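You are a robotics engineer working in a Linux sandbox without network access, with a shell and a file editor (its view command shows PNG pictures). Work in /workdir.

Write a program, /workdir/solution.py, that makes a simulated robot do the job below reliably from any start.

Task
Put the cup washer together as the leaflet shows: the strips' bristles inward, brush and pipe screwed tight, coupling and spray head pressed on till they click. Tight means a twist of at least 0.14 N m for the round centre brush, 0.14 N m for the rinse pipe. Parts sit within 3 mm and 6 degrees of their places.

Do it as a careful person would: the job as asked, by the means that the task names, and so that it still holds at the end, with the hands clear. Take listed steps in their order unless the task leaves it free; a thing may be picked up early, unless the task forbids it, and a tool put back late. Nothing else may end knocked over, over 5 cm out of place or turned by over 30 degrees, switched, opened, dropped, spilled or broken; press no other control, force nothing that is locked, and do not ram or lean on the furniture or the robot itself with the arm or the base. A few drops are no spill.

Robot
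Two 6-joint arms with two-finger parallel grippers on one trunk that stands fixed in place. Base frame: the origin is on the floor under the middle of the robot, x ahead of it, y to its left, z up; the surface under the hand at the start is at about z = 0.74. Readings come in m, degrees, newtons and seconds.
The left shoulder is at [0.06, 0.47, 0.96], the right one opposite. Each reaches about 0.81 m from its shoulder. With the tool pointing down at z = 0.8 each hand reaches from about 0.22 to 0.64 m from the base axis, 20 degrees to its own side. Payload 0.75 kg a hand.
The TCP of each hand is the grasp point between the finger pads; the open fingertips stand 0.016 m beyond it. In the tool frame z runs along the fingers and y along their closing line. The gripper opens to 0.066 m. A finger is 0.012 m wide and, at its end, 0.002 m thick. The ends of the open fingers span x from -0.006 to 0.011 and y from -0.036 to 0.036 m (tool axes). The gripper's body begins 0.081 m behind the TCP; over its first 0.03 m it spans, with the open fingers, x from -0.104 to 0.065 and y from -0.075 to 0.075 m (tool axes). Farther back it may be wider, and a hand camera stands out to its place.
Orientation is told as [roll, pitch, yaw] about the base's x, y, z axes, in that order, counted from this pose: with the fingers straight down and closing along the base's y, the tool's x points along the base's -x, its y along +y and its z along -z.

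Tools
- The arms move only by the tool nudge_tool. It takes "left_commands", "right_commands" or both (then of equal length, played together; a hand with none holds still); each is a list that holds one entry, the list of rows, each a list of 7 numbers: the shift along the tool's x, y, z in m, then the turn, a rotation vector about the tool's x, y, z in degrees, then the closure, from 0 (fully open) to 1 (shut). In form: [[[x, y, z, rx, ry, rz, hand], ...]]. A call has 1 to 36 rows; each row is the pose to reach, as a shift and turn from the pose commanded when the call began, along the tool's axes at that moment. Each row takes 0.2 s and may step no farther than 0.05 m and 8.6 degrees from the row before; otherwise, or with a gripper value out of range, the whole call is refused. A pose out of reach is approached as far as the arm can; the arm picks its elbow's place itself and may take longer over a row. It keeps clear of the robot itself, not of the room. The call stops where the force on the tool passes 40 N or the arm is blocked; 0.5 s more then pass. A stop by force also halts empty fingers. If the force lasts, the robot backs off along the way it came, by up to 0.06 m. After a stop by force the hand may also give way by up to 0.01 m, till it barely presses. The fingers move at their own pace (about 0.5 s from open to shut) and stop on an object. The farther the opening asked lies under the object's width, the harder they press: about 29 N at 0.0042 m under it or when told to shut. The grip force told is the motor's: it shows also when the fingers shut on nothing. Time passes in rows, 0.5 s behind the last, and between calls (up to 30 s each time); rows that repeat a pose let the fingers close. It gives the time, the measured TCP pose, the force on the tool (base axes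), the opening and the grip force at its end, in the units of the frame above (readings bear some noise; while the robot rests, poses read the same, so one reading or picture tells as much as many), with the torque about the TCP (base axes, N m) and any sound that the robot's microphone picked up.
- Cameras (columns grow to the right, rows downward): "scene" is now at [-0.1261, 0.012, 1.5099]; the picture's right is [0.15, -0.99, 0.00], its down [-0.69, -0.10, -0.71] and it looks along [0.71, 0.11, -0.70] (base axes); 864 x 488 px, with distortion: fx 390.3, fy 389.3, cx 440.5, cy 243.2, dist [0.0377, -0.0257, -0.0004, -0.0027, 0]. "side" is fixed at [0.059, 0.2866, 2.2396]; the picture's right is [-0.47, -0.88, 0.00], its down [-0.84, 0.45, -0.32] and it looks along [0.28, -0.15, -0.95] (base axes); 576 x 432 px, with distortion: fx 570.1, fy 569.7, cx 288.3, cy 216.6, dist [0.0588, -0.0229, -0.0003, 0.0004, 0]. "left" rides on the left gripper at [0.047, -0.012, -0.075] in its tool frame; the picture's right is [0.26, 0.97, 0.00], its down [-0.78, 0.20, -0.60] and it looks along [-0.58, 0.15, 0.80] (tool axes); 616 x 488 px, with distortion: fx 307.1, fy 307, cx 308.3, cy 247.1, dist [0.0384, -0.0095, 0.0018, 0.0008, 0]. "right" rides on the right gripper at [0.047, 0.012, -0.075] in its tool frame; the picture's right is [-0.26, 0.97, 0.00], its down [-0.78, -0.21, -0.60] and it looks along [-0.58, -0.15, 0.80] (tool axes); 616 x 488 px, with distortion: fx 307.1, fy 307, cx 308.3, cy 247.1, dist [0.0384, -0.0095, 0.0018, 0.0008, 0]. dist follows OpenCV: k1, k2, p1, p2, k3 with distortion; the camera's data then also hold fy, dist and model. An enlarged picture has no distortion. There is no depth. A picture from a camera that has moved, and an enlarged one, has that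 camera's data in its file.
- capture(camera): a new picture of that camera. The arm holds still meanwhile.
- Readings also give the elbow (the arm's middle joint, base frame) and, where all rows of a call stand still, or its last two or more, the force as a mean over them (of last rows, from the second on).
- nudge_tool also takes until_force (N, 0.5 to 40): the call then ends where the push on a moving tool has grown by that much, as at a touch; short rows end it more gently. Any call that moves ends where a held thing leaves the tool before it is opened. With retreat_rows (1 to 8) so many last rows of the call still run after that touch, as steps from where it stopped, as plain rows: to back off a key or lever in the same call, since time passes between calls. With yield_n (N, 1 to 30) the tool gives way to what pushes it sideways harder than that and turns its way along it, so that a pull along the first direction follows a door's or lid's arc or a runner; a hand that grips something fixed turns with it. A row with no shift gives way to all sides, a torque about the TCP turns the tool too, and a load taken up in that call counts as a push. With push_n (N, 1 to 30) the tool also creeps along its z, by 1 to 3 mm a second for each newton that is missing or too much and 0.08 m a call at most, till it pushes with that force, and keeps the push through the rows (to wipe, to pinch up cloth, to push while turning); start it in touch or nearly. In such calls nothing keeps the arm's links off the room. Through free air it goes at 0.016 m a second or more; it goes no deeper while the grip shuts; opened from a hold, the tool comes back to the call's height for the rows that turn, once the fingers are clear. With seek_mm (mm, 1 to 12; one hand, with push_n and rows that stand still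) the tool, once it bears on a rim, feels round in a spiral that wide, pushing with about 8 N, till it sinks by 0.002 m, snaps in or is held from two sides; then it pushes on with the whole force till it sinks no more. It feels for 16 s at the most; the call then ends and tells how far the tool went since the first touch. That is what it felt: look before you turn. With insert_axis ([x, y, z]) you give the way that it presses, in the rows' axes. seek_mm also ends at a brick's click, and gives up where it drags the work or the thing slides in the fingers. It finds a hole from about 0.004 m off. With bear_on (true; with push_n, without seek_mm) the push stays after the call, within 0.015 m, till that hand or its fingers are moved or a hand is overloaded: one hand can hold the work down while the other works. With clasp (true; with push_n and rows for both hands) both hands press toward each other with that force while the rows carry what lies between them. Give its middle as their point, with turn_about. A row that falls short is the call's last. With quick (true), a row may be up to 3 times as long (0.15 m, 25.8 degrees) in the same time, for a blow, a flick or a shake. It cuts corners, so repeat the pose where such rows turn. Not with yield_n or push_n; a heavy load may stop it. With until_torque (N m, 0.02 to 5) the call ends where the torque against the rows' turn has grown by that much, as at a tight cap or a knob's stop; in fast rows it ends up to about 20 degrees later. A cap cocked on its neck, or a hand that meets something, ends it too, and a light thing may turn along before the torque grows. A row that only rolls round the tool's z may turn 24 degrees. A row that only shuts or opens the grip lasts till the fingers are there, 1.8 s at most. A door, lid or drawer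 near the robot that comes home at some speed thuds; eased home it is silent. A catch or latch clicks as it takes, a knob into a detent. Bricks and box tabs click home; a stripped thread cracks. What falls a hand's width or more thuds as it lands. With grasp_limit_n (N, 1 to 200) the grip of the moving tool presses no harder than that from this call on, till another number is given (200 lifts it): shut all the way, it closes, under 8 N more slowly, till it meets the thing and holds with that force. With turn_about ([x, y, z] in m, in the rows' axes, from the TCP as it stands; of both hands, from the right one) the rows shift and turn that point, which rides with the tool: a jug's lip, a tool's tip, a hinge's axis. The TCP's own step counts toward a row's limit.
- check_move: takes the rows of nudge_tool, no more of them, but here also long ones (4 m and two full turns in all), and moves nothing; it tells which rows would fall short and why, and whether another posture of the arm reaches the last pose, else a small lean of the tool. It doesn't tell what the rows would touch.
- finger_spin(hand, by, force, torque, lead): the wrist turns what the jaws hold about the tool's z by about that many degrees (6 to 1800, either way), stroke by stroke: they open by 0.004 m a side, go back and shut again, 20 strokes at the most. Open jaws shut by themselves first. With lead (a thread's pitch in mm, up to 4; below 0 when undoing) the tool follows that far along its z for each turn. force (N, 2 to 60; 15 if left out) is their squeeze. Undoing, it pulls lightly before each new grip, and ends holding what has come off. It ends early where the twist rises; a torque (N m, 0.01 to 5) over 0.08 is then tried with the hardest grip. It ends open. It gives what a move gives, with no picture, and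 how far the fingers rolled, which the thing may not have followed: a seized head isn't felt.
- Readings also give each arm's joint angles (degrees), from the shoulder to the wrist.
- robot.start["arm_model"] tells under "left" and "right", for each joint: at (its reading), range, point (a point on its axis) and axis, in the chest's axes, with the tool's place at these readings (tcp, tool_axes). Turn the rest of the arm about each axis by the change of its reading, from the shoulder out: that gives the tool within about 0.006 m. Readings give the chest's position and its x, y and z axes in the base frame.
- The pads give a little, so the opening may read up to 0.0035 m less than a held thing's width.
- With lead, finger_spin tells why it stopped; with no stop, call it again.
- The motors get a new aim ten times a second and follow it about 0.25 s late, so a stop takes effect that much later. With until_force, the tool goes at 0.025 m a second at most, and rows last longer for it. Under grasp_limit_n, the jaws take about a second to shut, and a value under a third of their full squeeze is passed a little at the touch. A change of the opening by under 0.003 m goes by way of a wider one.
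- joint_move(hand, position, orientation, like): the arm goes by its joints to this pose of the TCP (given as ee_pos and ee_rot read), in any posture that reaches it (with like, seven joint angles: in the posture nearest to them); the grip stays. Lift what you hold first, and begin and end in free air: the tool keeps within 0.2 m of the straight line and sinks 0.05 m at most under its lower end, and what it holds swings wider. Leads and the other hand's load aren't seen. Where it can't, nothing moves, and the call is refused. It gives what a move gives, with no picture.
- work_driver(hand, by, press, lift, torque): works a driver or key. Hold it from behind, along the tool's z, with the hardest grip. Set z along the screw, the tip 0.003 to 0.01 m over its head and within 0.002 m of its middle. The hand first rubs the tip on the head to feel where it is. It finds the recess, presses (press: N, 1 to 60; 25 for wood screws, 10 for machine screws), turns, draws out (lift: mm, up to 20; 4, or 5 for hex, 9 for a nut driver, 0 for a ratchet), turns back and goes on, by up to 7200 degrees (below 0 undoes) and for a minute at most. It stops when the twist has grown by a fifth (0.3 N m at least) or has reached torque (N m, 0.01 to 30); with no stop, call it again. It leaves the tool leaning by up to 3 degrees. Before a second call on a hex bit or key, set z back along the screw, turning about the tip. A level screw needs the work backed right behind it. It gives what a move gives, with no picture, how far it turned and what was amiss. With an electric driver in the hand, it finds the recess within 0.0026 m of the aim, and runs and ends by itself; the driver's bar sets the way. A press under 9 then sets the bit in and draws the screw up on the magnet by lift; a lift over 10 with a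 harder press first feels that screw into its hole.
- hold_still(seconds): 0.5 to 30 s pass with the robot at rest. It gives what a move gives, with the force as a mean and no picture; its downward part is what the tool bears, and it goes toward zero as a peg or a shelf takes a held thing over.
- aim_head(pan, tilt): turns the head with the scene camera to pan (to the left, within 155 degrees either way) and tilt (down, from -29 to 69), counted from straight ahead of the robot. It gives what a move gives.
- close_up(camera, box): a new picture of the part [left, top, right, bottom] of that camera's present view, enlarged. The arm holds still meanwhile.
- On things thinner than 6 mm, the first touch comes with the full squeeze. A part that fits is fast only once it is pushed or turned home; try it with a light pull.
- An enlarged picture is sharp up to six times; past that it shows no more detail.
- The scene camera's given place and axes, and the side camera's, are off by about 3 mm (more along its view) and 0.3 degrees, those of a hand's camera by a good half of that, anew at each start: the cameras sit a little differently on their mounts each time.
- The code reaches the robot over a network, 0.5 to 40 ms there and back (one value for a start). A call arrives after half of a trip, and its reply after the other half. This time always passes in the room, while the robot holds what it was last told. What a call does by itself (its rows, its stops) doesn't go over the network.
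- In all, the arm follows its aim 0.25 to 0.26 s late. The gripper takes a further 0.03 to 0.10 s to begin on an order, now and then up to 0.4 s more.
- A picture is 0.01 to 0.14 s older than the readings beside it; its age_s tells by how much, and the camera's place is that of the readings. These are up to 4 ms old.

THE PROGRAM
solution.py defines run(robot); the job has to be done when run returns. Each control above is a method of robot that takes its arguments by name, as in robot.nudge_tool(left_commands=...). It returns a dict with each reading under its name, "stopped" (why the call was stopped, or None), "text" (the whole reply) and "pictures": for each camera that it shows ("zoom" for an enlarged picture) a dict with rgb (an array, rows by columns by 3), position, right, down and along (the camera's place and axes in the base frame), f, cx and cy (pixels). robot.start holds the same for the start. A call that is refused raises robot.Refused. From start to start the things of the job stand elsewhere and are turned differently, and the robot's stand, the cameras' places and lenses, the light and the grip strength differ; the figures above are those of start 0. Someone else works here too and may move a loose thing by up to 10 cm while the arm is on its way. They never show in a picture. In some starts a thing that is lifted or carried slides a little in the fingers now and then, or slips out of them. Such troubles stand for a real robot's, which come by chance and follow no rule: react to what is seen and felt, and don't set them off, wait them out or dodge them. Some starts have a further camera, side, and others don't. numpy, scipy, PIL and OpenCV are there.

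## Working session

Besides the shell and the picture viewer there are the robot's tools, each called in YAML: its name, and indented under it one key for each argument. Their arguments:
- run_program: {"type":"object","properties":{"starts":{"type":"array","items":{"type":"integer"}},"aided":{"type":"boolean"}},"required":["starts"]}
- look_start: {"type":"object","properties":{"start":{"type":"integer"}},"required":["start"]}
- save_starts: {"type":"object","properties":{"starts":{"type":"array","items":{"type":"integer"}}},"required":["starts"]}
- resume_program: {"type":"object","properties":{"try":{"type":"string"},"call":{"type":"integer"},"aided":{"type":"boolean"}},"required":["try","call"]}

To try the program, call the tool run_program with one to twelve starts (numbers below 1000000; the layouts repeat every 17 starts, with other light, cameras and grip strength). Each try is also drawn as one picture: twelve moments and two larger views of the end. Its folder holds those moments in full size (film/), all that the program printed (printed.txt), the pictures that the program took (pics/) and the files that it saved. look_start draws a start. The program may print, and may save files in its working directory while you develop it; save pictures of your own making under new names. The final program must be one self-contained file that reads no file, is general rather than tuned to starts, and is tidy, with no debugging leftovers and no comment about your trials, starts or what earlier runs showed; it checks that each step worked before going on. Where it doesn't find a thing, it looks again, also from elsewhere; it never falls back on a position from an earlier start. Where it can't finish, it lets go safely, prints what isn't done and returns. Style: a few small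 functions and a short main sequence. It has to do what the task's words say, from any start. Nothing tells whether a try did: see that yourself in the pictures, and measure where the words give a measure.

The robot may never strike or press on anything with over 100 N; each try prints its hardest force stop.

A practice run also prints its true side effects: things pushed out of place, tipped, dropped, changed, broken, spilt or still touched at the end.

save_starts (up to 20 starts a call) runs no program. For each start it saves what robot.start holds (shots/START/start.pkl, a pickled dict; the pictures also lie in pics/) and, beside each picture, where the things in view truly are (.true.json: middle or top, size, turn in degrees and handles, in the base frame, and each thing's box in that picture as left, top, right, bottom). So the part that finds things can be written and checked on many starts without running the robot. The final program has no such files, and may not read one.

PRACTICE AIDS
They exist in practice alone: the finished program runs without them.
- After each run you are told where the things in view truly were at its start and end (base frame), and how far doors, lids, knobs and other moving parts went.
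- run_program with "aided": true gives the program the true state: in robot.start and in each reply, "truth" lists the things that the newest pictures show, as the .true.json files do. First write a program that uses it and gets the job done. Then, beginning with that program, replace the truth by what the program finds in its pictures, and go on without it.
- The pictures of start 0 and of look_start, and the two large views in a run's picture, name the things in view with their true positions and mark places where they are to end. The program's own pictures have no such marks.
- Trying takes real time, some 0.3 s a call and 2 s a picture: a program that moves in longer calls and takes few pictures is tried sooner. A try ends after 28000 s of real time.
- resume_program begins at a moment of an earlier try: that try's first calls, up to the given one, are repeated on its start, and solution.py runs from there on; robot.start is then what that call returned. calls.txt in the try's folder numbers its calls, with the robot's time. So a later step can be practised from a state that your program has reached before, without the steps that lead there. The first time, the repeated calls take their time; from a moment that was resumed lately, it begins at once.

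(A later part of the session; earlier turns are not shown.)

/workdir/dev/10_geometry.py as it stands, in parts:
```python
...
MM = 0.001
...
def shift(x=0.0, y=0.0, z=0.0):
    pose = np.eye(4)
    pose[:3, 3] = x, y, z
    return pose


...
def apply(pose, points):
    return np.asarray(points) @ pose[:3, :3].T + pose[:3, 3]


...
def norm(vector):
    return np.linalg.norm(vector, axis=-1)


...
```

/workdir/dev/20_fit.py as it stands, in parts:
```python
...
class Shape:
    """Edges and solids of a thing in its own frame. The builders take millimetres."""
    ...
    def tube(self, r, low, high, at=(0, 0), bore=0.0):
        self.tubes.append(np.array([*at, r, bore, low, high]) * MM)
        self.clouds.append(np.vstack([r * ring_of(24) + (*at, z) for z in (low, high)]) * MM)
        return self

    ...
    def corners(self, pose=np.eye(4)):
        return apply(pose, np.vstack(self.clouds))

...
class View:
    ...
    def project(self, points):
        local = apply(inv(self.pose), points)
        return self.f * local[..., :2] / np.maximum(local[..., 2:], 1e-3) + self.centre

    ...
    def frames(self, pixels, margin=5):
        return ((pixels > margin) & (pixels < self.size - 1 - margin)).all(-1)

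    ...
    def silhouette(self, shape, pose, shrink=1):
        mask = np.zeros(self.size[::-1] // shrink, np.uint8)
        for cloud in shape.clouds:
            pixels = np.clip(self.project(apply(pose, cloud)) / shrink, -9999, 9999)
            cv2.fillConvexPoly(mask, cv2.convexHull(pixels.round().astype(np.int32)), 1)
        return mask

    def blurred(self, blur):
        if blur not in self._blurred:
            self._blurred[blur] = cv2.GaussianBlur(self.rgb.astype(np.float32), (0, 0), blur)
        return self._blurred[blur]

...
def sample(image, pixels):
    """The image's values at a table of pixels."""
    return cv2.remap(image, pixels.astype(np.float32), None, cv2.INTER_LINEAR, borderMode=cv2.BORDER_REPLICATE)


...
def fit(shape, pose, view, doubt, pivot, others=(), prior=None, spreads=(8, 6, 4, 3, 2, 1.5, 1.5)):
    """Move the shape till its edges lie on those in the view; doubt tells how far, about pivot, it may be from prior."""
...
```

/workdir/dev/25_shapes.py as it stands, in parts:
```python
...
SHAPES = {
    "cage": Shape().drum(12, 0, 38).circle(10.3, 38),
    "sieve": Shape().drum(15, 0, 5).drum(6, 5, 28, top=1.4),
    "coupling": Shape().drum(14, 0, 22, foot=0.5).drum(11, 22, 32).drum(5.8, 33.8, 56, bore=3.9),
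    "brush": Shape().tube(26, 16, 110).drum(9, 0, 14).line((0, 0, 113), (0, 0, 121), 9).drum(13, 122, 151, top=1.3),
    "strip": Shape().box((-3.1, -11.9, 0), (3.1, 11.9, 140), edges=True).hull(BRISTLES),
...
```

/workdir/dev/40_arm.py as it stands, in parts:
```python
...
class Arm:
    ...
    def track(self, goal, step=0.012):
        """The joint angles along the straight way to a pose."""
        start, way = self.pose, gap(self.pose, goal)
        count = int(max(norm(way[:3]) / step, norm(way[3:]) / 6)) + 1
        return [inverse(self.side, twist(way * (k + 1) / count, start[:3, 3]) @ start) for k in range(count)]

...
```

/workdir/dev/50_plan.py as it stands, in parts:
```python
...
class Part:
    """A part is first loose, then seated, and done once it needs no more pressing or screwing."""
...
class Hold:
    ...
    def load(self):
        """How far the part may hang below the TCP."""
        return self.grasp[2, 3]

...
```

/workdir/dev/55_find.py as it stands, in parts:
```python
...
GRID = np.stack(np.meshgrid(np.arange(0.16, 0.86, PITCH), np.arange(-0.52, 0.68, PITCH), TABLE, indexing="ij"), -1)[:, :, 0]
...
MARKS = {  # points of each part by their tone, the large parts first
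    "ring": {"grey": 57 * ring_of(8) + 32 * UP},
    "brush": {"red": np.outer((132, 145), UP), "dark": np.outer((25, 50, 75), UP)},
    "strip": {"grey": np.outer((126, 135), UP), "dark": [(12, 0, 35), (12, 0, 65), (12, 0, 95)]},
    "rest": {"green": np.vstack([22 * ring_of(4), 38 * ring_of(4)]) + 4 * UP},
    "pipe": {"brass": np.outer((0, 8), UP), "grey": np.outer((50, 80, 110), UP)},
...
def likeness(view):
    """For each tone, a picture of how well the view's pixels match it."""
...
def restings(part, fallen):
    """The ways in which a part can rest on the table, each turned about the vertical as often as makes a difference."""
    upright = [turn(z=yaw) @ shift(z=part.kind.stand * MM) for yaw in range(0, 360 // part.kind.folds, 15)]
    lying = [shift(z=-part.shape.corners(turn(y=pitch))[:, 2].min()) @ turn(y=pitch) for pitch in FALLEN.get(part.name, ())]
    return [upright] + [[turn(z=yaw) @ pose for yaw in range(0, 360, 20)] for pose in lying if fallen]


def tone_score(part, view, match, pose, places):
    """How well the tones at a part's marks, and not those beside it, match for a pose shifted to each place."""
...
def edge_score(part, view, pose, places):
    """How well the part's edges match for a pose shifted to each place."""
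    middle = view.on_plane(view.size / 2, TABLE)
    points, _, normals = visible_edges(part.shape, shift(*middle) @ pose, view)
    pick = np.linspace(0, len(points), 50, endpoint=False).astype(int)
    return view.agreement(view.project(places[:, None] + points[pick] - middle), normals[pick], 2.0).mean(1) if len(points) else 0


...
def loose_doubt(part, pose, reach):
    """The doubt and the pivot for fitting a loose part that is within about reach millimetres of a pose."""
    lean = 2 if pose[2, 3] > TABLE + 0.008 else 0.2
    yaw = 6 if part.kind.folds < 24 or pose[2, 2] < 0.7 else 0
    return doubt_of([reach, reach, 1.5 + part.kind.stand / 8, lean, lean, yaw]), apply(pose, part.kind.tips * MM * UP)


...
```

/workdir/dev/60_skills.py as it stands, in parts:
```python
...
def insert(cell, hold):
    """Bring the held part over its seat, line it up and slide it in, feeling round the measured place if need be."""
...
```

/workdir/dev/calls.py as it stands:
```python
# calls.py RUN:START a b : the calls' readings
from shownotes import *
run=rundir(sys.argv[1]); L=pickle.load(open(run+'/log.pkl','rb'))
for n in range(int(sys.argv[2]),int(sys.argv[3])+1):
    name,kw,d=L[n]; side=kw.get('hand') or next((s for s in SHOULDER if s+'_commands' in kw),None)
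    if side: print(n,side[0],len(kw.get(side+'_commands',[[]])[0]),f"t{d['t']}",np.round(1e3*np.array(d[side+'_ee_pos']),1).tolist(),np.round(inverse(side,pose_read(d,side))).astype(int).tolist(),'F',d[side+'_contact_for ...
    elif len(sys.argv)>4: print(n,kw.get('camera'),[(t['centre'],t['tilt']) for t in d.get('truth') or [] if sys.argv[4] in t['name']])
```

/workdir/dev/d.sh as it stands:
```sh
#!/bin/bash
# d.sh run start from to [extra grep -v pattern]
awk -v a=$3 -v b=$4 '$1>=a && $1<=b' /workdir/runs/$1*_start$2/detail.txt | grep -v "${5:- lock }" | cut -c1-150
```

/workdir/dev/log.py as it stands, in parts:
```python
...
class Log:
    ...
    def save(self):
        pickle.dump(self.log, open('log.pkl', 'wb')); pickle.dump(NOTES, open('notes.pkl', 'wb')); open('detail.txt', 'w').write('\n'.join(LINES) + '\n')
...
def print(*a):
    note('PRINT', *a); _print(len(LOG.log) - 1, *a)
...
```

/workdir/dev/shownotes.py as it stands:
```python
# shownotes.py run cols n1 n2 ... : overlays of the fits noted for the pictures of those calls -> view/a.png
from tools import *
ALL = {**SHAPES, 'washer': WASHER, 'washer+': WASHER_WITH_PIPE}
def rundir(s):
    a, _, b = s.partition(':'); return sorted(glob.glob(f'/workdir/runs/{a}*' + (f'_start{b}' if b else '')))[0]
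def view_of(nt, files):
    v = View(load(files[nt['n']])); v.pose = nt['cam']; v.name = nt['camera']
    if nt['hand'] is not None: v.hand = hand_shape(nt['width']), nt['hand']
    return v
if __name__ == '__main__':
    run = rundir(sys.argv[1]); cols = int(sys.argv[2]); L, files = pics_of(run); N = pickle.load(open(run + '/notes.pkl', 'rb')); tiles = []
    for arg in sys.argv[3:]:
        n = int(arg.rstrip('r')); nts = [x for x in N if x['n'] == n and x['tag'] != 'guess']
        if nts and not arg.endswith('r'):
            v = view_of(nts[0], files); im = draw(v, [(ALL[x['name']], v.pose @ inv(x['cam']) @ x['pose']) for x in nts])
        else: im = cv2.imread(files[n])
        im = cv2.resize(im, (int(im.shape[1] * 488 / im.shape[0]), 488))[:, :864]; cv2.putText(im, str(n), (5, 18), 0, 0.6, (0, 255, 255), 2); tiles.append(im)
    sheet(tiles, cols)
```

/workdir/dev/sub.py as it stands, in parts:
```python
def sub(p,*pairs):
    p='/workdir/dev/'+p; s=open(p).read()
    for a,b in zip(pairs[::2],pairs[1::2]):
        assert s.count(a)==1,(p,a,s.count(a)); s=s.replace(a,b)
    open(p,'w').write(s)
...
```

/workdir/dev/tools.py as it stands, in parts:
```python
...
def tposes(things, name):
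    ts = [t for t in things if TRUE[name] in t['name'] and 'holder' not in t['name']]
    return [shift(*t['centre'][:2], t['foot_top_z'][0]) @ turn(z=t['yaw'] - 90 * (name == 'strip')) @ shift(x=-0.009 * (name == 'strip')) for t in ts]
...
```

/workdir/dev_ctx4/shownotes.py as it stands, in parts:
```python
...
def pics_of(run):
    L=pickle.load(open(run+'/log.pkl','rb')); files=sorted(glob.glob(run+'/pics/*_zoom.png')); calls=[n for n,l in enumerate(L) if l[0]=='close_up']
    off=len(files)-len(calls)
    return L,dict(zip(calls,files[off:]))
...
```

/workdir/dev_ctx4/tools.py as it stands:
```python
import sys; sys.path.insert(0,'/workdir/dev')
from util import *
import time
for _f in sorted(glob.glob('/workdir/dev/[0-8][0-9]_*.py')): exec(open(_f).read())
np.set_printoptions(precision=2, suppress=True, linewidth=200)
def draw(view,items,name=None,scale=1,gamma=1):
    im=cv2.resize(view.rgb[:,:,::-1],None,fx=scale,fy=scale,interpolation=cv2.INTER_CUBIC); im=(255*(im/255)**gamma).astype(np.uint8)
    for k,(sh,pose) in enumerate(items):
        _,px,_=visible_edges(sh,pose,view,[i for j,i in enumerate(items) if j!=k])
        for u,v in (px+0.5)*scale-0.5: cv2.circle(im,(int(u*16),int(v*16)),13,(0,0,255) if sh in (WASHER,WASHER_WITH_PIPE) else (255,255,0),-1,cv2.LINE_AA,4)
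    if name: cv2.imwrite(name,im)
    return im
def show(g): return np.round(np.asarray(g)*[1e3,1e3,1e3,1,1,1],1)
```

View /workdir/view/a.png

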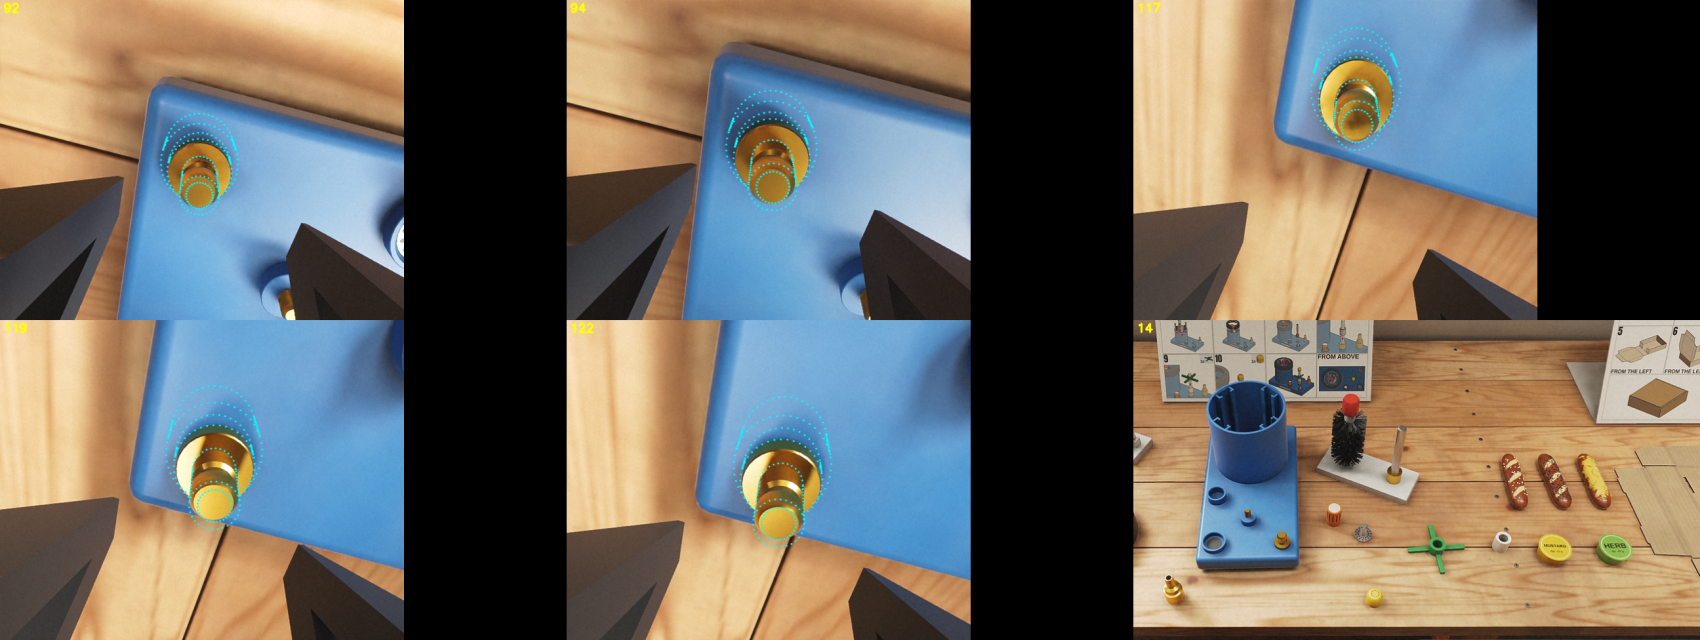

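```bash
cd /workdir && export OMP_NUM_THREADS=1 OPENBLAS_NUM_THREADS=1; (python3 dev/t_survey.py 021:102 021:104 021:107 021:108 021:109 021:110 > /tmp/s1.txt 2>&1 & python3 dev/t_survey.py 021:112 021:113 021:114 021:115 021:117 021:118 > /tmp/s2.txt 2>&1; wait); cat /tmp/s1.txt /tmp/s2.txt | sed 's/([0-9.,-]*)//g; s/ ok / /g'
```

```text
021:102 rin 1.22/0.70|bru 1.03/0.71|str 1.05/0.83|str 1.05/0.91|str 1.09/0.91|str 1.02/0.91|res 1.08/0.47|pip WRONG0.28,0.20 -/0.74|cou WRONG0.35,0.04 0.21/0.73|cag 1.15/0.61|hea 0.96/0.88|sie 1.01/0.66|sle 1.21/0.67
021:104 rin 1.24/0.69|bru 1.06/0.74|str 1.11/0.74|str 1.12/0.74|str 1.07/0.75|str 1.05/0.75|res 1.08/0.49|pip NONE -/0.71|cou NONE 0.71/0.70|cag 1.12/0.77|hea 1.14/0.73|sie 1.00/0.64|sle 1.17/0.64
021:107 rin 1.23/0.69|bru 1.07/0.71|str 1.09/0.72|str 1.09/0.72|str 1.06/0.75|str 1.04/0.75|res 1.06/0.49|pip NONE -/0.70|cou 0.90/0.73|cag NONE -/0.71|hea 1.05/0.82|sie 1.07/0.69|sle 1.21/0.74
021:108 rin 1.22/0.70|bru 1.05/0.76|str 1.04/0.69|str 1.00/0.69|str 0.99/0.69|str 0.98/0.69|res 1.06/0.48|pip NONE -/0.69|cou 0.96/0.67|cag 1.09/0.60|hea 1.12/0.82|sie 1.01/0.61|sle 1.17/0.80
021:109 rin 1.23/0.70|bru 1.05/0.75|str 1.07/0.88|str 1.07/0.91|str 0.99/0.91|str WRONG0.65,0.23 0.89/0.91|res 1.05/0.45|pip NONE -/0.64|cou 0.94/0.71|cag 1.16/0.71|hea 1.05/0.87|sie 1.02/0.64|sle 1.22/0.77
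021:110 rin 1.24/0.72|bru 1.04/0.71|str 1.09/0.58|str 1.09/0.71|str 1.09/0.72|str 1.07/0.72|res 1.09/0.46|pip NONE -/0.65|cou 0.81/0.70|cag 1.18/0.69|hea 1.00/0.84|sie NONE -/0.64|sle 1.18/0.72
021:112 rin 1.23/0.67|bru 1.08/0.68|str 1.07/0.76|str 1.05/0.75|str 1.05/0.75|str 1.04/0.75|res 1.07/0.41|pip 0.91/0.63|cou 0.92/0.72|cag 1.17/0.76|hea 1.11/0.78|sie 0.97/0.60|sle 1.20/0.61
021:113 rin 1.22/0.70|bru 1.03/0.69|str 1.04/0.71|str 1.03/0.71|str 1.00/0.79|str 1.06/0.76|res 1.07/0.46|pip NONE -/0.64|cou 0.94/0.71|cag 1.11/0.59|hea 1.13/0.89|sie 1.10/0.56|sle 1.17/0.75
021:114 rin 1.23/0.67|bru 1.03/0.73|str 1.05/0.81|str 1.05/0.81|str 1.03/0.81|str 1.00/0.81|res 1.05/0.43|pip NONE -/0.68|cou 0.84/0.72|cag 1.12/0.67|hea 1.07/0.78|sie 0.99/0.77|sle 1.09/0.73
021:115 rin 1.23/0.73|bru 1.06/0.69|str 1.08/0.69|str 1.09/0.73|str 1.08/0.73|str 1.09/0.73|res 1.04/0.50|pip NONE -/0.60|cou 0.91/0.72|cag 1.14/0.71|hea 1.12/0.76|sie 0.98/0.66|sle 1.19/0.72
021:117 rin 1.23/0.72|bru 1.09/0.77|str 1.03/0.67|str 1.03/0.76|str 1.02/0.85|str 1.02/0.68|res 1.07/0.48|pip NONE -/0.60|cou 0.91/0.69|cag 1.12/0.64|hea 1.13/0.82|sie 0.97/0.64|sle 1.21/0.74
021:118 rin 1.21/0.69|bru 1.09/0.73|str 1.06/0.89|str 1.04/0.77|str 1.00/0.71|str 0.99/0.71|res 1.07/0.47|pip 0.98/0.72|cou 0.95/0.75|cag NONE -/0.68|hea 1.12/0.74|sie 1.02/0.67|sle 1.22/0.72
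```

```bash
cd /workdir && cat > /tmp/t3.py <<'EOF'
import sys; sys.path.insert(0,'/workdir/dev')
from shownotes import *
name = sys.argv[1]; tiles=[]
for spec in sys.argv[2:]:
    run = rundir(spec); L, files = pics_of(run); N = pickle.load(open(run + '/notes.pkl', 'rb'))
    ns = sorted({x['n'] for x in N if x['tag'] == 'guess'})[:2]
    things = {(t['name'], tuple(t['centre'])): t for l in L[:ns[1] + 1] for t in l[2].get('truth') or []}.values()
    part = Part(name); T = tposes(things, name)
    if not T: continue
    t = T[0]
    for n in ns:
        v = view_of([x for x in N if x['n'] == n][0], files); m = likeness(v)
        if not v.frames(v.project(t[:3,3][None]))[0]: continue
        pose = restings(part, False)[0][0]; near = np.argwhere(norm((GRID - t[:3,3])[..., :2]) < 0.007); places = GRID[near[:,0], near[:,1]]
        tones = tone_score(part, v, m, pose, places[None])[0]; edges = edge_score(part, v, pose, places); k = (tones + 2*edges).argmax()
        p = shift(*places[k]) @ pose
        marks = {tone: sample(m[tone], v.project(apply(p, MM*np.array(pts)))[None])[0].round(2) for tone, pts in MARKS[name].items()}
        f = fit(part.shape, p, v, *loose_doubt(part, p, 4), spreads=(5,4,3,2,1.5,1.5))
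        print(spec, n, f'tone {tones[k]:.2f} edge {edges[k]:.2f} share {f.share:.2f}', marks)
        c = v.project(apply(t, [(0,0,part.shape.corners()[:,2].max()/2)]))[0].astype(int); im = cv2.getRectSubPix(v.rgb[:,:,::-1], (70,120), tuple(map(float,c))); tiles.append(cv2.resize(im,None,fx=2,fy=2,interpolation=cv2.INTER_CUBIC)); break
np.save(f'/tmp/tiles_{name}.npy', np.hstack(tiles))
EOF
export OMP_NUM_THREADS=1 OPENBLAS_NUM_THREADS=1; S="021:102 021:104 021:107 021:108 021:109 021:110 021:112 021:113 021:114 021:115 021:117 021:118"; python3 /tmp/t3.py pipe $S; python3 /tmp/t3.py coupling $S; python3 -c "
import numpy as np, cv2
cv2.imwrite('/workdir/view/a.png', np.vstack([np.load('/tmp/tiles_pipe.npy'), np.load('/tmp/tiles_coupling.npy')]))"
```

```text
021:102 14 tone 0.20 edge 0.47 share 0.78 {'brass': array([0.3 , 0.45], dtype=float32), 'grey': array([0.11, 0.05, 0.07], dtype=float32)}
021:104 14 tone 0.34 edge 0.42 share 0.82 {'brass': array([0.58, 0.65], dtype=float32), 'grey': array([0.39, 0.05, 0.04], dtype=float32)}
021:107 14 tone 0.19 edge 0.39 share 0.77 {'brass': array([0.36, 0.53], dtype=float32), 'grey': array([0.02, 0.02, 0.03], dtype=float32)}
021:108 14 tone 0.29 edge 0.43 share 0.78 {'brass': array([0.42, 0.56], dtype=float32), 'grey': array([0.32, 0.09, 0.06], dtype=float32)}
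021:109 14 tone 0.19 edge 0.48 share 0.78 {'brass': array([0.39, 0.39], dtype=float32), 'grey': array([0.04, 0.02, 0.1 ], dtype=float32)}
021:110 14 tone 0.20 edge 0.52 share 0.80 {'brass': array([0.3 , 0.49], dtype=float32), 'grey': array([0.06, 0.06, 0.1 ], dtype=float32)}
021:112 14 tone 0.26 edge 0.41 share 0.76 {'brass': array([0.35, 0.65], dtype=float32), 'grey': array([0.16, 0.1 , 0.07], dtype=float32)}
021:113 14 tone 0.29 edge 0.49 share 0.81 {'brass': array([0.5 , 0.55], dtype=float32), 'grey': array([0.21, 0.12, 0.04], dtype=float32)}
021:114 14 tone 0.21 edge 0.45 share 0.79 {'brass': array([0.47, 0.45], dtype=float32), 'grey': array([0.08, 0.03, 0.04], dtype=float32)}
021:115 14 tone 0.28 edge 0.45 share 0.78 {'brass': array([0.59, 0.51], dtype=float32), 'grey': array([0.17, 0.09, 0.05], dtype=float32)}
021:117 14 tone 0.22 edge 0.50 share 0.79 {'brass': array([0.34, 0.49], dtype=float32), 'grey': array([0.11, 0.06, 0.09], dtype=float32)}
021:118 14 tone 0.47 edge 0.47 share 0.81 {'brass': array([0.46, 0.65], dtype=float32), 'grey': array([0.79, 0.38, 0.09], dtype=float32)}
021:102 13 tone 0.34 edge 0.33 share 0.71 {'brass': array([0.04, 0.63, 0.68, 0.26, 0.11], dtype=float32)}
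021:104 13 tone 0.11 edge 0.49 share 0.76 {'brass': array([0.25, 0.11, 0.27, 0.02, 0.06], dtype=float32)}
021:107 13 tone 0.34 edge 0.38 share 0.74 {'brass': array([0.43, 0.05, 0.74, 0.14, 0.49], dtype=float32)}
021:108 13 tone 0.25 edge 0.44 share 0.80 {'brass': array([0.76, 0.05, 0.23, 0.05, 0.22], dtype=float32)}
021:109 14 tone 0.40 edge 0.50 share 0.78 {'brass': array([0.06, 0.39, 0.68, 0.24, 0.69], dtype=float32)}
021:110 13 tone 0.13 edge 0.44 share 0.73 {'brass': array([0.14, 0.34, 0.13, 0.11, 0.02], dtype=float32)}
021:112 13 tone 0.36 edge 0.38 share 0.74 {'brass': array([0.69, 0.53, 0.56, 0.04, 0.01], dtype=float32)}
021:113 13 tone 0.41 edge 0.41 share 0.75 {'brass': array([0.54, 0.68, 0.72, 0.04, 0.06], dtype=float32)}
021:114 13 tone 0.38 edge 0.33 share 0.67 {'brass': array([0.37, 0.44, 0.  , 0.5 , 0.64], dtype=float32)}
021:115 14 tone 0.29 edge 0.44 share 0.74 {'brass': array([0.44, 0.22, 0.05, 0.59, 0.29], dtype=float32)}
021:117 13 tone 0.38 edge 0.41 share 0.74 {'brass': array([0.77, 0.1 , 0.67, 0.31, 0.1 ], dtype=float32)}
021:118 13 tone 0.35 edge 0.35 share 0.77 {'brass': array([0.77, 0.15, 0.6 , 0.1 , 0.16], dtype=float32)}
```

```bash
cd /workdir && cat > /tmp/t4.py <<'EOF'
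import sys; sys.path.insert(0,'/workdir/dev')
from shownotes import *
def tones_of(view):
    pixels = view.project(GRID[35:135:2, 40:245:2])
    colours = sample(view.blurred(0.7), pixels)[view.frames(pixels)] + 12
    warmth = colours[:, 0] / colours[:, 2]
    wood = np.median(colours[warmth >= np.percentile(warmth, 30)], 0)
    red, green, blue = np.moveaxis(np.log((view.blurred(0.7) + 12) / wood), -1, 0)
    return np.dstack([red - green, blue - green, green])
D = {}
for run in sorted(glob.glob('/workdir/runs/021_*')):
    L, files = pics_of(run); N = pickle.load(open(run + '/notes.pkl', 'rb'))
    ns = sorted({x['n'] for x in N if x['tag'] == 'guess'})[:2]
    things = {(t['name'], tuple(t['centre'])): t for l in L[:ns[1] + 1] for t in l[2].get('truth') or []}.values()
    for n in ns:
        v = view_of([x for x in N if x['n'] == n][0], files); tn = tones_of(v)
        px = v.project(GRID[25:130, 50:240]); D.setdefault('table', []).append(sample(tn, px)[v.frames(px)][::7])
        for name, key, sh in (('coupling','coupling',SHAPES['coupling']), ('pipe','nut',Shape().tube(13,0,22)), ('pipe','tube',Shape().tube(7,30,125)), ('head','head',SHAPES['head']), ('cage','cage',Shape().tube(12,0,20)), ('sieve','sieve',SHAPES['sieve']), ('sleeve','sleeve',SHAPES['sleeve'])):
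            for t in tposes(things, name):
                gs = [x for x in N if x['n'] == n and x['name'] == name and norm((x['pose']-t)[:2,3]) < 0.012]
                p = max(gs, key=lambda x: x['share'])['pose'] if gs else t
                m = cv2.erode(v.silhouette(sh, p), np.ones((5,5))) > 0
                if m.any(): D.setdefault(key, []).append(tn[m])
D = {k: np.vstack(v).astype(np.float32) for k, v in D.items()}; pickle.dump(D, open('/tmp/tones.pkl','wb'))
for k, x in D.items():
    _, lab, c = cv2.kmeans(x * np.float32([1,1,0.27]), 5, None, (3, 50, 1e-3), 3, cv2.KMEANS_PP_CENTERS); c = c / [1,1,0.27]; w = np.bincount(lab.ravel()) / len(lab)
    print(f'{k:9}', ' '.join(f'{w[i]:.2f}:({c[i,0]:.2f},{c[i,1]:.2f},{c[i,2]:.2f})' for i in np.argsort(-w)))
EOF
export OMP_NUM_THREADS=1 OPENBLAS_NUM_THREADS=1; python3 /tmp/t4.py
```

```text
table     0.39:(0.02,-0.02,-0.11) 0.32:(-0.15,0.14,0.22) 0.15:(-0.69,0.69,-0.41) 0.07:(-0.43,0.57,-0.70) 0.07:(-0.10,0.21,-1.17)
coupling  0.36:(0.22,-0.70,-0.36) 0.18:(0.20,-0.41,-0.64) 0.17:(0.00,-0.48,-0.03) 0.16:(-0.07,-0.18,0.10) 0.13:(-0.17,0.08,0.34)
nut       0.35:(0.00,-0.55,-0.17) 0.19:(0.01,-0.41,-0.35) 0.16:(-0.16,0.19,-0.01) 0.15:(0.01,-0.21,-0.56) 0.15:(-0.06,0.03,-0.33)
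head      0.30:(-0.02,-0.98,0.02) 0.19:(-0.13,-0.77,0.26) 0.18:(-0.15,-0.50,0.30) 0.17:(0.09,-0.79,-0.28) 0.16:(-0.16,-0.21,0.32)
cage      0.45:(0.44,-0.21,-0.80) 0.26:(0.46,-0.37,-0.70) 0.13:(-0.66,0.86,-1.01) 0.10:(-0.19,0.24,0.37) 0.06:(0.10,-0.10,-0.04)
sieve     0.52:(-0.20,0.28,-0.18) 0.23:(-0.26,0.33,0.26) 0.19:(-0.09,0.17,-0.26) 0.04:(-0.66,0.74,-1.02) 0.02:(-0.38,0.62,-1.62)
tube      0.30:(0.03,0.00,-0.27) 0.25:(0.07,-0.06,-0.30) 0.22:(-0.01,0.08,-0.26) 0.14:(-0.08,0.16,-0.17) 0.10:(-0.18,0.26,-0.12)
sleeve    0.28:(-0.09,0.15,-0.14) 0.23:(-0.24,0.30,0.37) 0.19:(-0.18,0.22,-0.60) 0.17:(-0.19,0.24,0.05) 0.14:(-0.03,0.06,-0.22)
```

View /workdir/view/a.png

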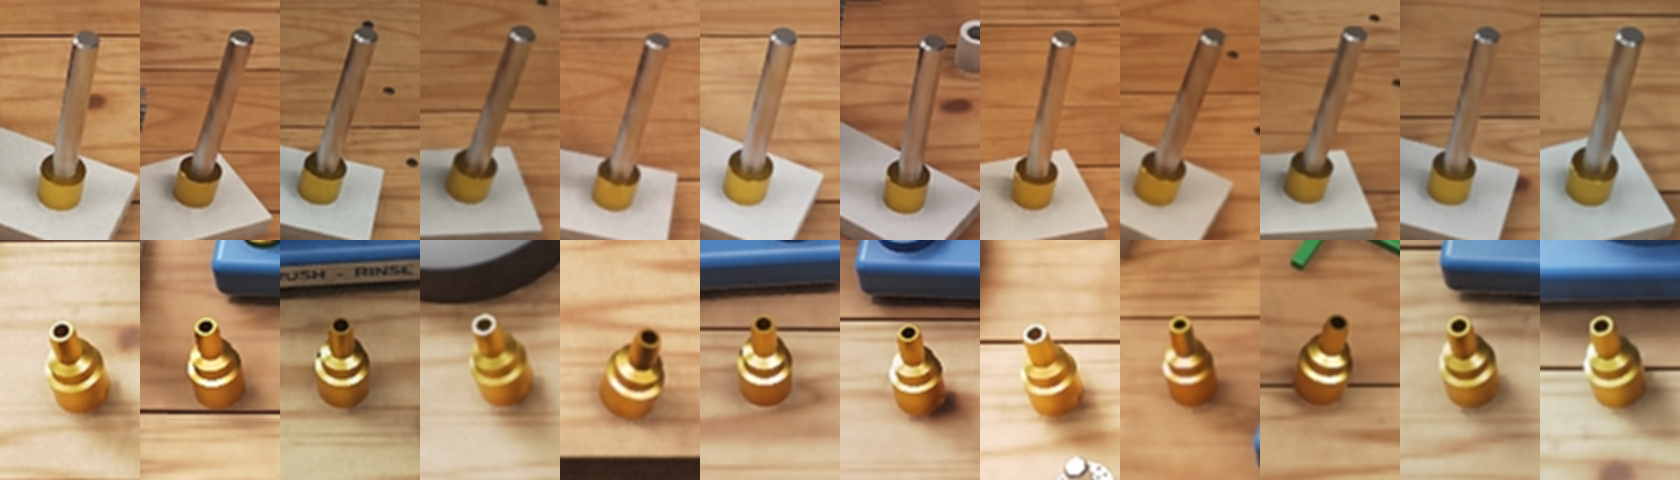

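```bash
cd /workdir && dev/d.sh 021 113 905 1010 | grep -v "slid" | cut -c1-120 | head -60; grep " entered" runs/021_start113/detail.txt | awk '$1>930' | cut -d' ' -f4- | head -16 | tr '\n' ' '
```

```text
907 t1653 STEP head
907 t1653 hold head right 0 0.024
909 t1657 spot r head 0.39 [-5.5 1.8 -0.2 0 0 0]
913 t1662 spot r head 0.41 [6.7 1.2 0.4 -0 0 0]
915 t1663 spot r head 0.38 [4.8 2.7 0.1 -0 0 -0]
915 t1663 PRINT Trouble: the head is not where it was seen
926 t1675 STEP head
926 t1675 hold head right 0 0.024
928 t1684 spot r head 0.36 [-16.5 -10.2 0.7 -0 -0 0]
928 t1684 PRINT Trouble: the head is not where it was seen
945 t1719 STEP head
945 t1719 hold head right 0 0.024
948 t1730 spot r head 0.82 [-2.1 0 5.4 -0 -0 0]
952 t1734 spot r head 0.84 [0.4 -0 0.8 -0 0 0]
955 t1739 took right head 0.0224 0.024
962 t1758 held r head 0.85 [0.6 0.5 -0.5 0.7 -0.1 -0]
963 t1758 refine l head 0.47 [-0.3 -0.8 -5.7 1.9 -1.8 -0.4] 
964 t1758 refine s head 0.28 [0.8 -0.5 -0 0.1 -0.2 0.3] 
964 t1758 = [-1.5 -0.4 29.4] lean [3.4 -0.1] yaw 30
968 t1763 held r head 0.78 [0.4 1 4.4 1.1 0.3 -0]
969 t1763 refine l head 0.44 [-0.1 0 -4.1 -0 -0.7 -0.2] 
970 t1763 refine s head 0.36 [0.8 -0.4 0 0.1 -0.1 -0.2] 
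970 t1763 = [-0.8 0.2 14] lean [0.8 0.2] yaw 30
977 t1774 entered [0.8 2.1 0.8 1 -0.8 0.2]
988 t1789 entered [-1.4 -1.6 1.1 0.5 -0.3 0]
995 t1799 entered [0 0.4 1 1.1 -0.8 0.1]
997 t1800 held r head 0.81 [0.3 0.2 4.4 0.5 0.3 0]
998 t1800 refine l head 0.42 [0 -0.4 -4 -2 0.1 0] 
999 t1800 refine s head 0.44 [1 -0.3 0.2 0 -0.2 0.1] 
999 t1800 = [1.5 1.4 17.9] lean [-1.4 -0.6] yaw 30
1002 t1804 held r head 0.81 [-1 0.6 3.9 0.9 0.4 0.1]
1003 t1804 refine l head 0.40 [0 0.1 -4.1 -2.4 0.3 -0.4] 
1004 t1804 refine s head 0.42 [0.9 -0.5 0 -0 -0.2 0] 
1004 t1804 = [0.1 -0.9 17.3] lean [-1.2 -0.3] yaw 30
1010 t1814 entered [-0.4 -0.7 1.5 0.5 -0.1 -0.2]
[0.8 2.1 0.8 1 -0.8 0.2] [-1.4 -1.6 1.1 0.5 -0.3 0] [0 0.4 1 1.1 -0.8 0.1] [-0.4 -0.7 1.5 0.5 -0.1 -0.2] [-0.2 -0.5 1.3 0.9 -0.6 -0.1] [1.1 1.5 1.2 1.3 -0.8 0] [0.7 1.6 1.1 0.9 -0.6 0.1] [-0.5 -1 0.9 0.4 -0.4 0.1] [-1.3 -1.5 1.1 0.4 -0.3 0.1] [-0 0.5 1.4 0.3 -0.3 0.1] [0.1 -0.7 1.2 0 -0.2 0.1] [0.3 0.8 1.3 0.3 -0.4 -0] [-0.7 -0.2 1.6 0.6 -0.5 -0] [-0.2 -1.8 1.5 0.5 -0.3 -0] [-1.4 -0.4 1.4 0 -0.1 0.1] [1.7 1.6 2 0.8 -0.4 -0.3] 
```

```bash
cd /workdir && n=$(grep "STEP ring" runs/021_start107/detail.txt | cut -d' ' -f1); dev/d.sh 021 107 $n $((n+48)) | cut -c1-120; grep -h "inspected" runs/021_start1*/detail.txt | awk '{print $NF}' | sort -n | tail -12 | tr '\n' ' '
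```

```text
487 t865 STEP ring
487 t865 hold ring left 0 0.021
489 t870 spot l ring 0.88 [-3.6 -0.6 -0.3 0 -0.1 0]
492 t873 spot l ring 0.90 [0.4 0.1 -0.3 -0 -0.1 0]
494 t876 took left ring 0.0198 0.021
500 t890 held l ring 0.75 [-1.4 0.4 0.1 -0.3 -0.5 -0.1]
501 t890 refine r ring 0.83 [-0.3 -1.7 0.7 -1.8 1.3 0] 
502 t890 refine s ring 0.72 [-0.2 -0.1 0.2 -0.1 -0.2 0] 
502 t890 = [4.7 -0.8 54.6] lean [-1.9 0.1] yaw 180
504 t892 held l ring 0.81 [0.3 1 0.7 0.3 -0.7 -0.1]
505 t892 refine r ring 0.81 [0.1 -1.1 -1 -0.1 0.7 0] 
506 t892 refine s ring 0.77 [-0.6 0.1 0.1 -0.2 -0.3 0.1] 
506 t892 = [0.1 -0.4 32.3] lean [0.1 -0.1] yaw -180
515 t905 entered [-0.7 1.6 -7.4 0.1 0 -0.2]
520 t910 refine r ring 0.80 [-1.6 -0.8 -0.5 -0.1 -0.1 0] 
521 t910 refine s ring 0.82 [1 1.1 -0.3 -0 -0.3 -0] 
521 t910 inspected [0.2 0.7 -0.8] lean [0 0.4] yaw -0 0.37
524 t920 STEP pipe
524 t920 hold pipe right 10 0.014
526 t924 spot r pipe 0.86 [-2.4 4.6 1.2 0.5 0.2 -0]
528 t926 spot r pipe 0.85 [-0.2 -0 0.8 0 -0.1 0]
532 t932 took right pipe 0.0129 0.014
0.59 0.6 0.61 0.61 0.62 0.62 0.66 0.67 0.73 0.73 1.44 3.72 
```

```bash
cd /workdir && cat > dev/track.py <<'EOF'
# track.py RUN:START [name] : calls at which things truly moved
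from shownotes import *
for spec in [a for a in sys.argv[1:] if ':' in a]:
    L = pickle.load(open(rundir(spec) + '/log.pkl', 'rb')); want = [a for a in sys.argv[1:] if ':' not in a]; last = {}
    for n, l in enumerate(L):
        for t in l[2].get('truth') or []:
            if 'centre' not in t or 'strip' in t['name'] and 'holder' not in t['name'] or want and not any(w in t['name'] for w in want): continue
            c = np.array(t['centre']); old = last.get(t['name'])
            if old is not None and norm(c - old[1]) > 0.0025: print(spec, t['name'], old[0], '->', n, (1e3 * old[1]).round(), (1e3 * (c - old[1])).round(), t.get('size'))
            last[t['name']] = n, c
EOF
export OMP_NUM_THREADS=1; python3 dev/track.py 021:107 "pot ring" | tail -4; grep "STEP" runs/021_start107/detail.txt | tail -5 | tr '\n' ' '; python3 dev/track.py 021:113 "head" | head -8; python3 dev/shownotes.py 021:113 3 909 948 962 963 964 1002 1003 1004 1003r
```

```text
021:107 grey pot ring 516 -> 517 [434.  98. 908.] [ 0. -2. -7.] [0.137, 0.137, 0.034]
021:107 grey pot ring 611 -> 612 [434.  97. 901.] [-1.  6.  0.] [0.137, 0.137, 0.034]
021:107 grey pot ring 614 -> 615 [433. 103. 901.] [0. 3. 7.] [0.137, 0.137, 0.034]
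021:107 grey pot ring 615 -> 616 [433. 106. 908.] [1. 0. 3.] [0.137, 0.137, 0.034]
487 t865 STEP ring 524 t920 STEP pipe 617 t1114 STEP sleeve 655 t1178 STEP rest 695 t1241 STEP head 021:113 yellow spray head 219 -> 220 [ 478. -111.  751.] [-1. -1. 10.] [0.024, 0.024, 0.022]
021:113 yellow spray head 220 -> 221 [ 477. -112.  761.] [-32. -10. -10.] [0.024, 0.024, 0.022]
021:113 yellow spray head 280 -> 281 [ 445. -122.  751.] [ 9. -9.  0.] [0.024, 0.024, 0.022]
021:113 yellow spray head 955 -> 956 [ 455. -131.  751.] [-1.  0. 11.] [0.024, 0.024, 0.022]
021:113 yellow spray head 956 -> 957 [ 454. -131.  762.] [  1.   1. 201.] [0.024, 0.024, 0.022]
021:113 yellow spray head 958 -> 959 [ 455. -130.  963.] [-70. 104.   6.] [0.024, 0.024, 0.022]
021:113 yellow spray head 959 -> 960 [385. -26. 969.] [  0.   0. -29.] [0.024, 0.024, 0.022]
021:113 yellow spray head 964 -> 965 [385. -26. 940.] [-1. -1. -8.] [0.024, 0.024, 0.022]Traceback (most recent call last):
  File "/workdir/dev/track.py", line 9, in <module>
    if old is not None and norm(c - old[1]) > 0.0025: print(spec, t['name'], old[0], '->', n, (1e3 * old[1]).round(), (1e3 * (c - old[1])).round(), t.get('size'))
                                                      ~~~~~^^^^^^^^^^^^^^^^^^^^^^^^^^^^^^^^^^^^^^^^^^^^^^^^^^^^^^^^^^^^^^^^^^^^^^^^^^^^^^^^^^^^^^^^^^^^^^^^^^^^^^^
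BrokenPipeError: [Errno 32] Broken pipe
```

View /workdir/view/a.png

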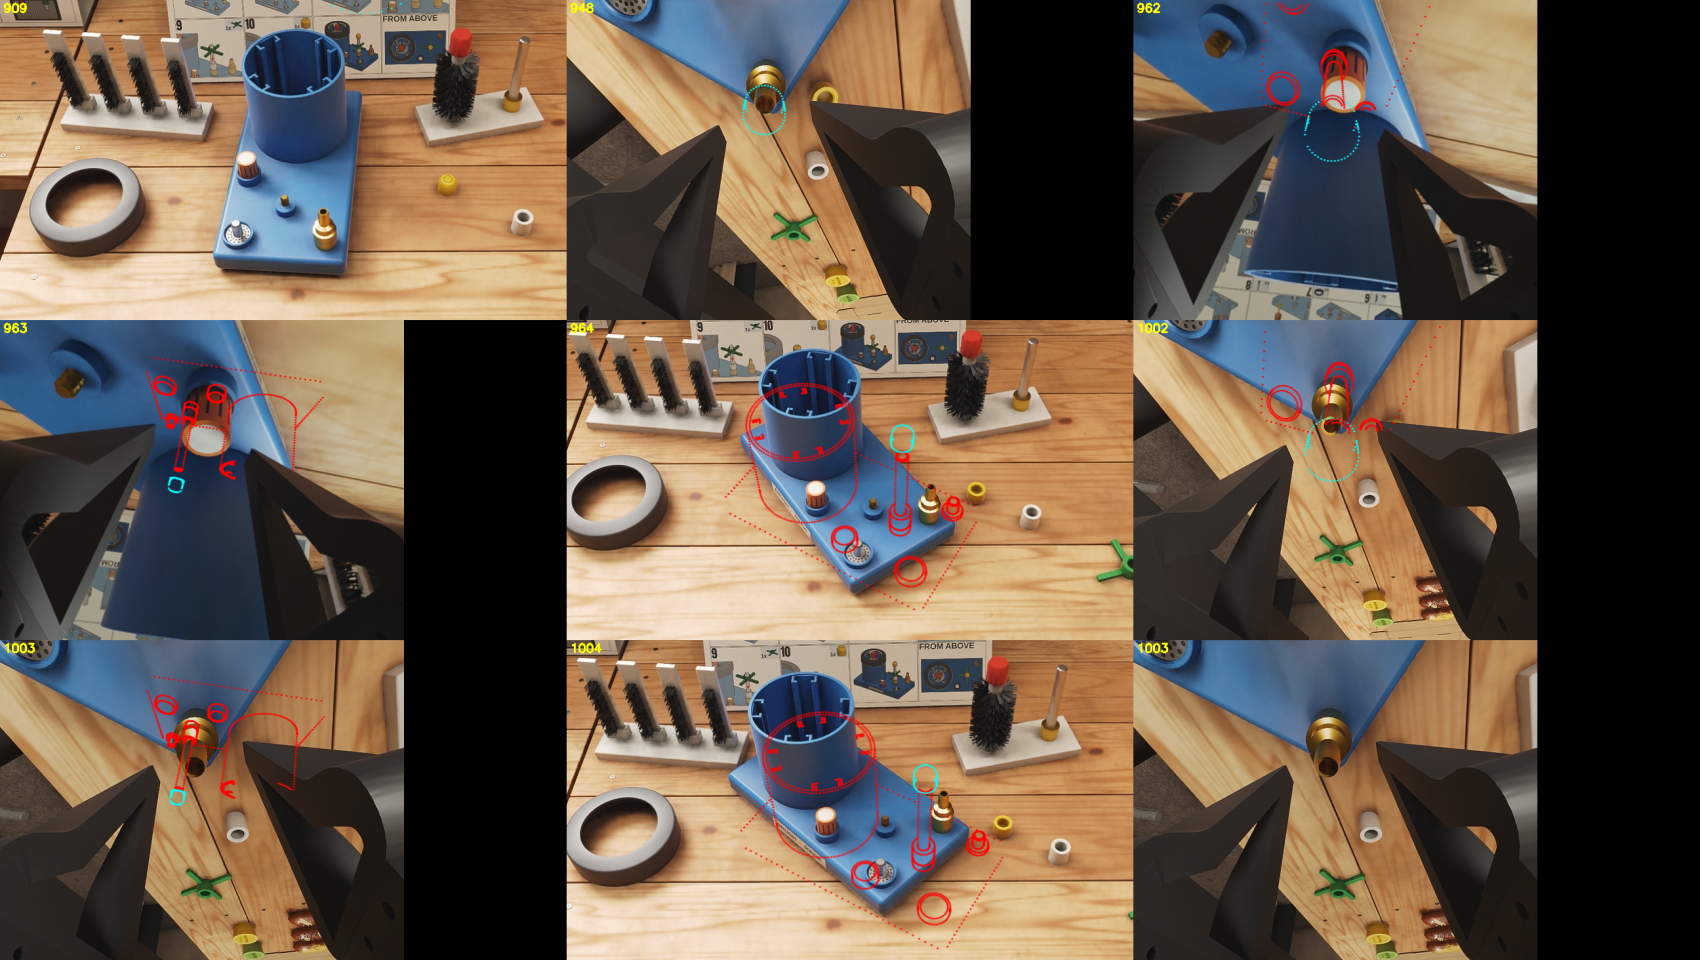

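```bash
cd /workdir && dev/d.sh 021 107 596 617 xxx | cut -c1-120; python3 dev/calls.py 021:107 603 617 | cut -c1-140 | grep " [lr] "; dev/d.sh 021 113 205 245 | cut -c1-130
```

```text
599 t1076 lock r washer 0.71
599 t1076 refine r pipe 0.83 [-0.1 -0.1 1 -0.2 -0.2 0] BLUE
600 t1076 lock s washer 0.80
600 t1076 refine s pipe 0.87 [0.8 -0.2 -0.2 0.1 -0.2 -0] 
600 t1076 inspected [0.1 0.8 -0.2] lean [0.2 -0.2] yaw 0 0.2
603 t1086 nut True
605 t1091 lock r washer 0.94
608 t1095 lock r washer 0.85
611 t1100 took right nut 0.0251 0.026
612 t1103 turned [1.11, -1.17, 1.15]
617 t1114 STEP sleeve
617 t1114 hold sleeve right 40 0.024
603 r 0 t1086.1 [281.2, -550.2, 1076.7] [-20, -23, 110, 0, 94, 0] F [2.6, -1.2, 1.4] w 0.0216 0.0 
604 r 21 t1091.1 [418.9, -45.0, 945.1] [61, 27, 83, -42, 52, 72] F [-0.2, 0.4, 0.2] w 0.0416 0.1 
606 r 11 t1093.9 [419.6, -45.4, 860.1] [61, 35, 88, -50, 44, 84] F [-0.1, -0.7, 0.1] w 0.0416 0.0 
607 r 4 t1095.3 [420.0, -44.1, 857.9] [61, 35, 88, -51, 44, 84] F [-0.7, -2.4, -0.4] w 0.0416 0.1 
609 r 8 t1097.5 [420.1, -42.6, 808.5] [61, 40, 89, -57, 39, 91] F [0.2, 0.0, -0.7] w 0.0416 0.1 
610 r 4 t1098.8 [418.6, -43.7, 806.2] [61, 40, 89, -57, 39, 91] F [-0.7, -1.1, -0.6] w 0.0416 0.2 
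611 r 3 t1100.5 [419.4, -44.8, 806.1] [61, 40, 89, -56, 39, 91] F [0.0, -1.6, 0.3] w 0.0251 18.4 
612 r 8 t1102.7 [407.2, -35.7, 807.1] [65, 51, 68, -45, 67, 103] F [-8.1, -9.5, -0.3] w 0.0253 20.2 
613 r 4 t1104.0 [407.1, -35.8, 807.1] [65, 51, 68, -45, 67, 103] F [-2.5, -4.7, -1.5] w 0.0253 20.6 
614 r 3 t1105.1 [406.8, -36.2, 807.1] [65, 51, 68, -45, 67, 103] F [-0.3, -2.3, 0.2] w 0.0345 0.0 
615 r 6 t1106.8 [406.4, -37.2, 827.0] [65, 49, 68, -45, 69, 101] F [-1.2, 0.3, -1.4] w 0.0345 0.0 
616 r 9 t1109.2 [405.1, -37.4, 961.6] [65, 40, 58, -41, 83, 88] F [-0.8, -2.6, -1.3] w 0.0345 0.1 
617 r 21 t1113.9 [274.4, -553.6, 1081.8] [-20, -24, 110, -1, 95, -3] F [0.8, 0.1, 0.6] w 0.0345 0.0 
205 t386 took left socket 0.0319 0.031
206 t388 dragged [2 -0.5 0.2 -0.4 -0.4 0.1] [-6.92 4.01 0] 0.0319
213 t399 towed [3 -1 -0 0 0 -0.1]
213 t399 plan 1.07 ['coupling', 'socket', 'coupling', 'socket', 'coupling', 'socket'] 25 ['head']
213 t399 aside head right [0.496 -0.22]
215 t408 spot r head 0.83 [-1.5 -1.3 0.6 -0 0 -0]
217 t410 spot r head 0.79 [-0.1 0 0.1 -0 0 -0]
219 t413 took right head 0.0227 0.024
221 t418 STOPPED stopped in row 12 (right hand): the held thing left the tool; the commanded pose is now the measured one
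221 t418 HEARD heard: thud
221 t418 PRINT Trouble: stopped in row 12 (right hand): the held thing left the tool; the commanded pose is now the measured one
231 t429 STEP brush
231 t429 plan 2.27 ['coupling', 'socket', 'coupling'] 11 []
239 t447 took right coupling 0.0265 0.028
240 t449 dragged [-3.9 2.6 0.1 -0 0.1 0.1] [3.98 -6.94 0] 0.0265
241 t451 dragged [-1.5 -3 0 -0.7 0.2 -0.1] [4.96 -7.59 0] 0.0267
242 t453 dragged [-3.8 2.5 0.1 -0.2 0.1 0.2] [5.34 -6.85 0] 0.0265
243 t455 dragged [2.6 -3.1 0.5 -0.3 -0.2 -0.3] [6.29 -7.47 0] 0.0265
244 t456 dragged [5.6 -4 0.4 -0.1 -0.3 -0.4] [5.64 -6.7 0] 0.0265
245 t458 dragged [4 -1.4 0.4 0 -0.4 -0.6] [4.23 -5.7 0] 0.0265
```

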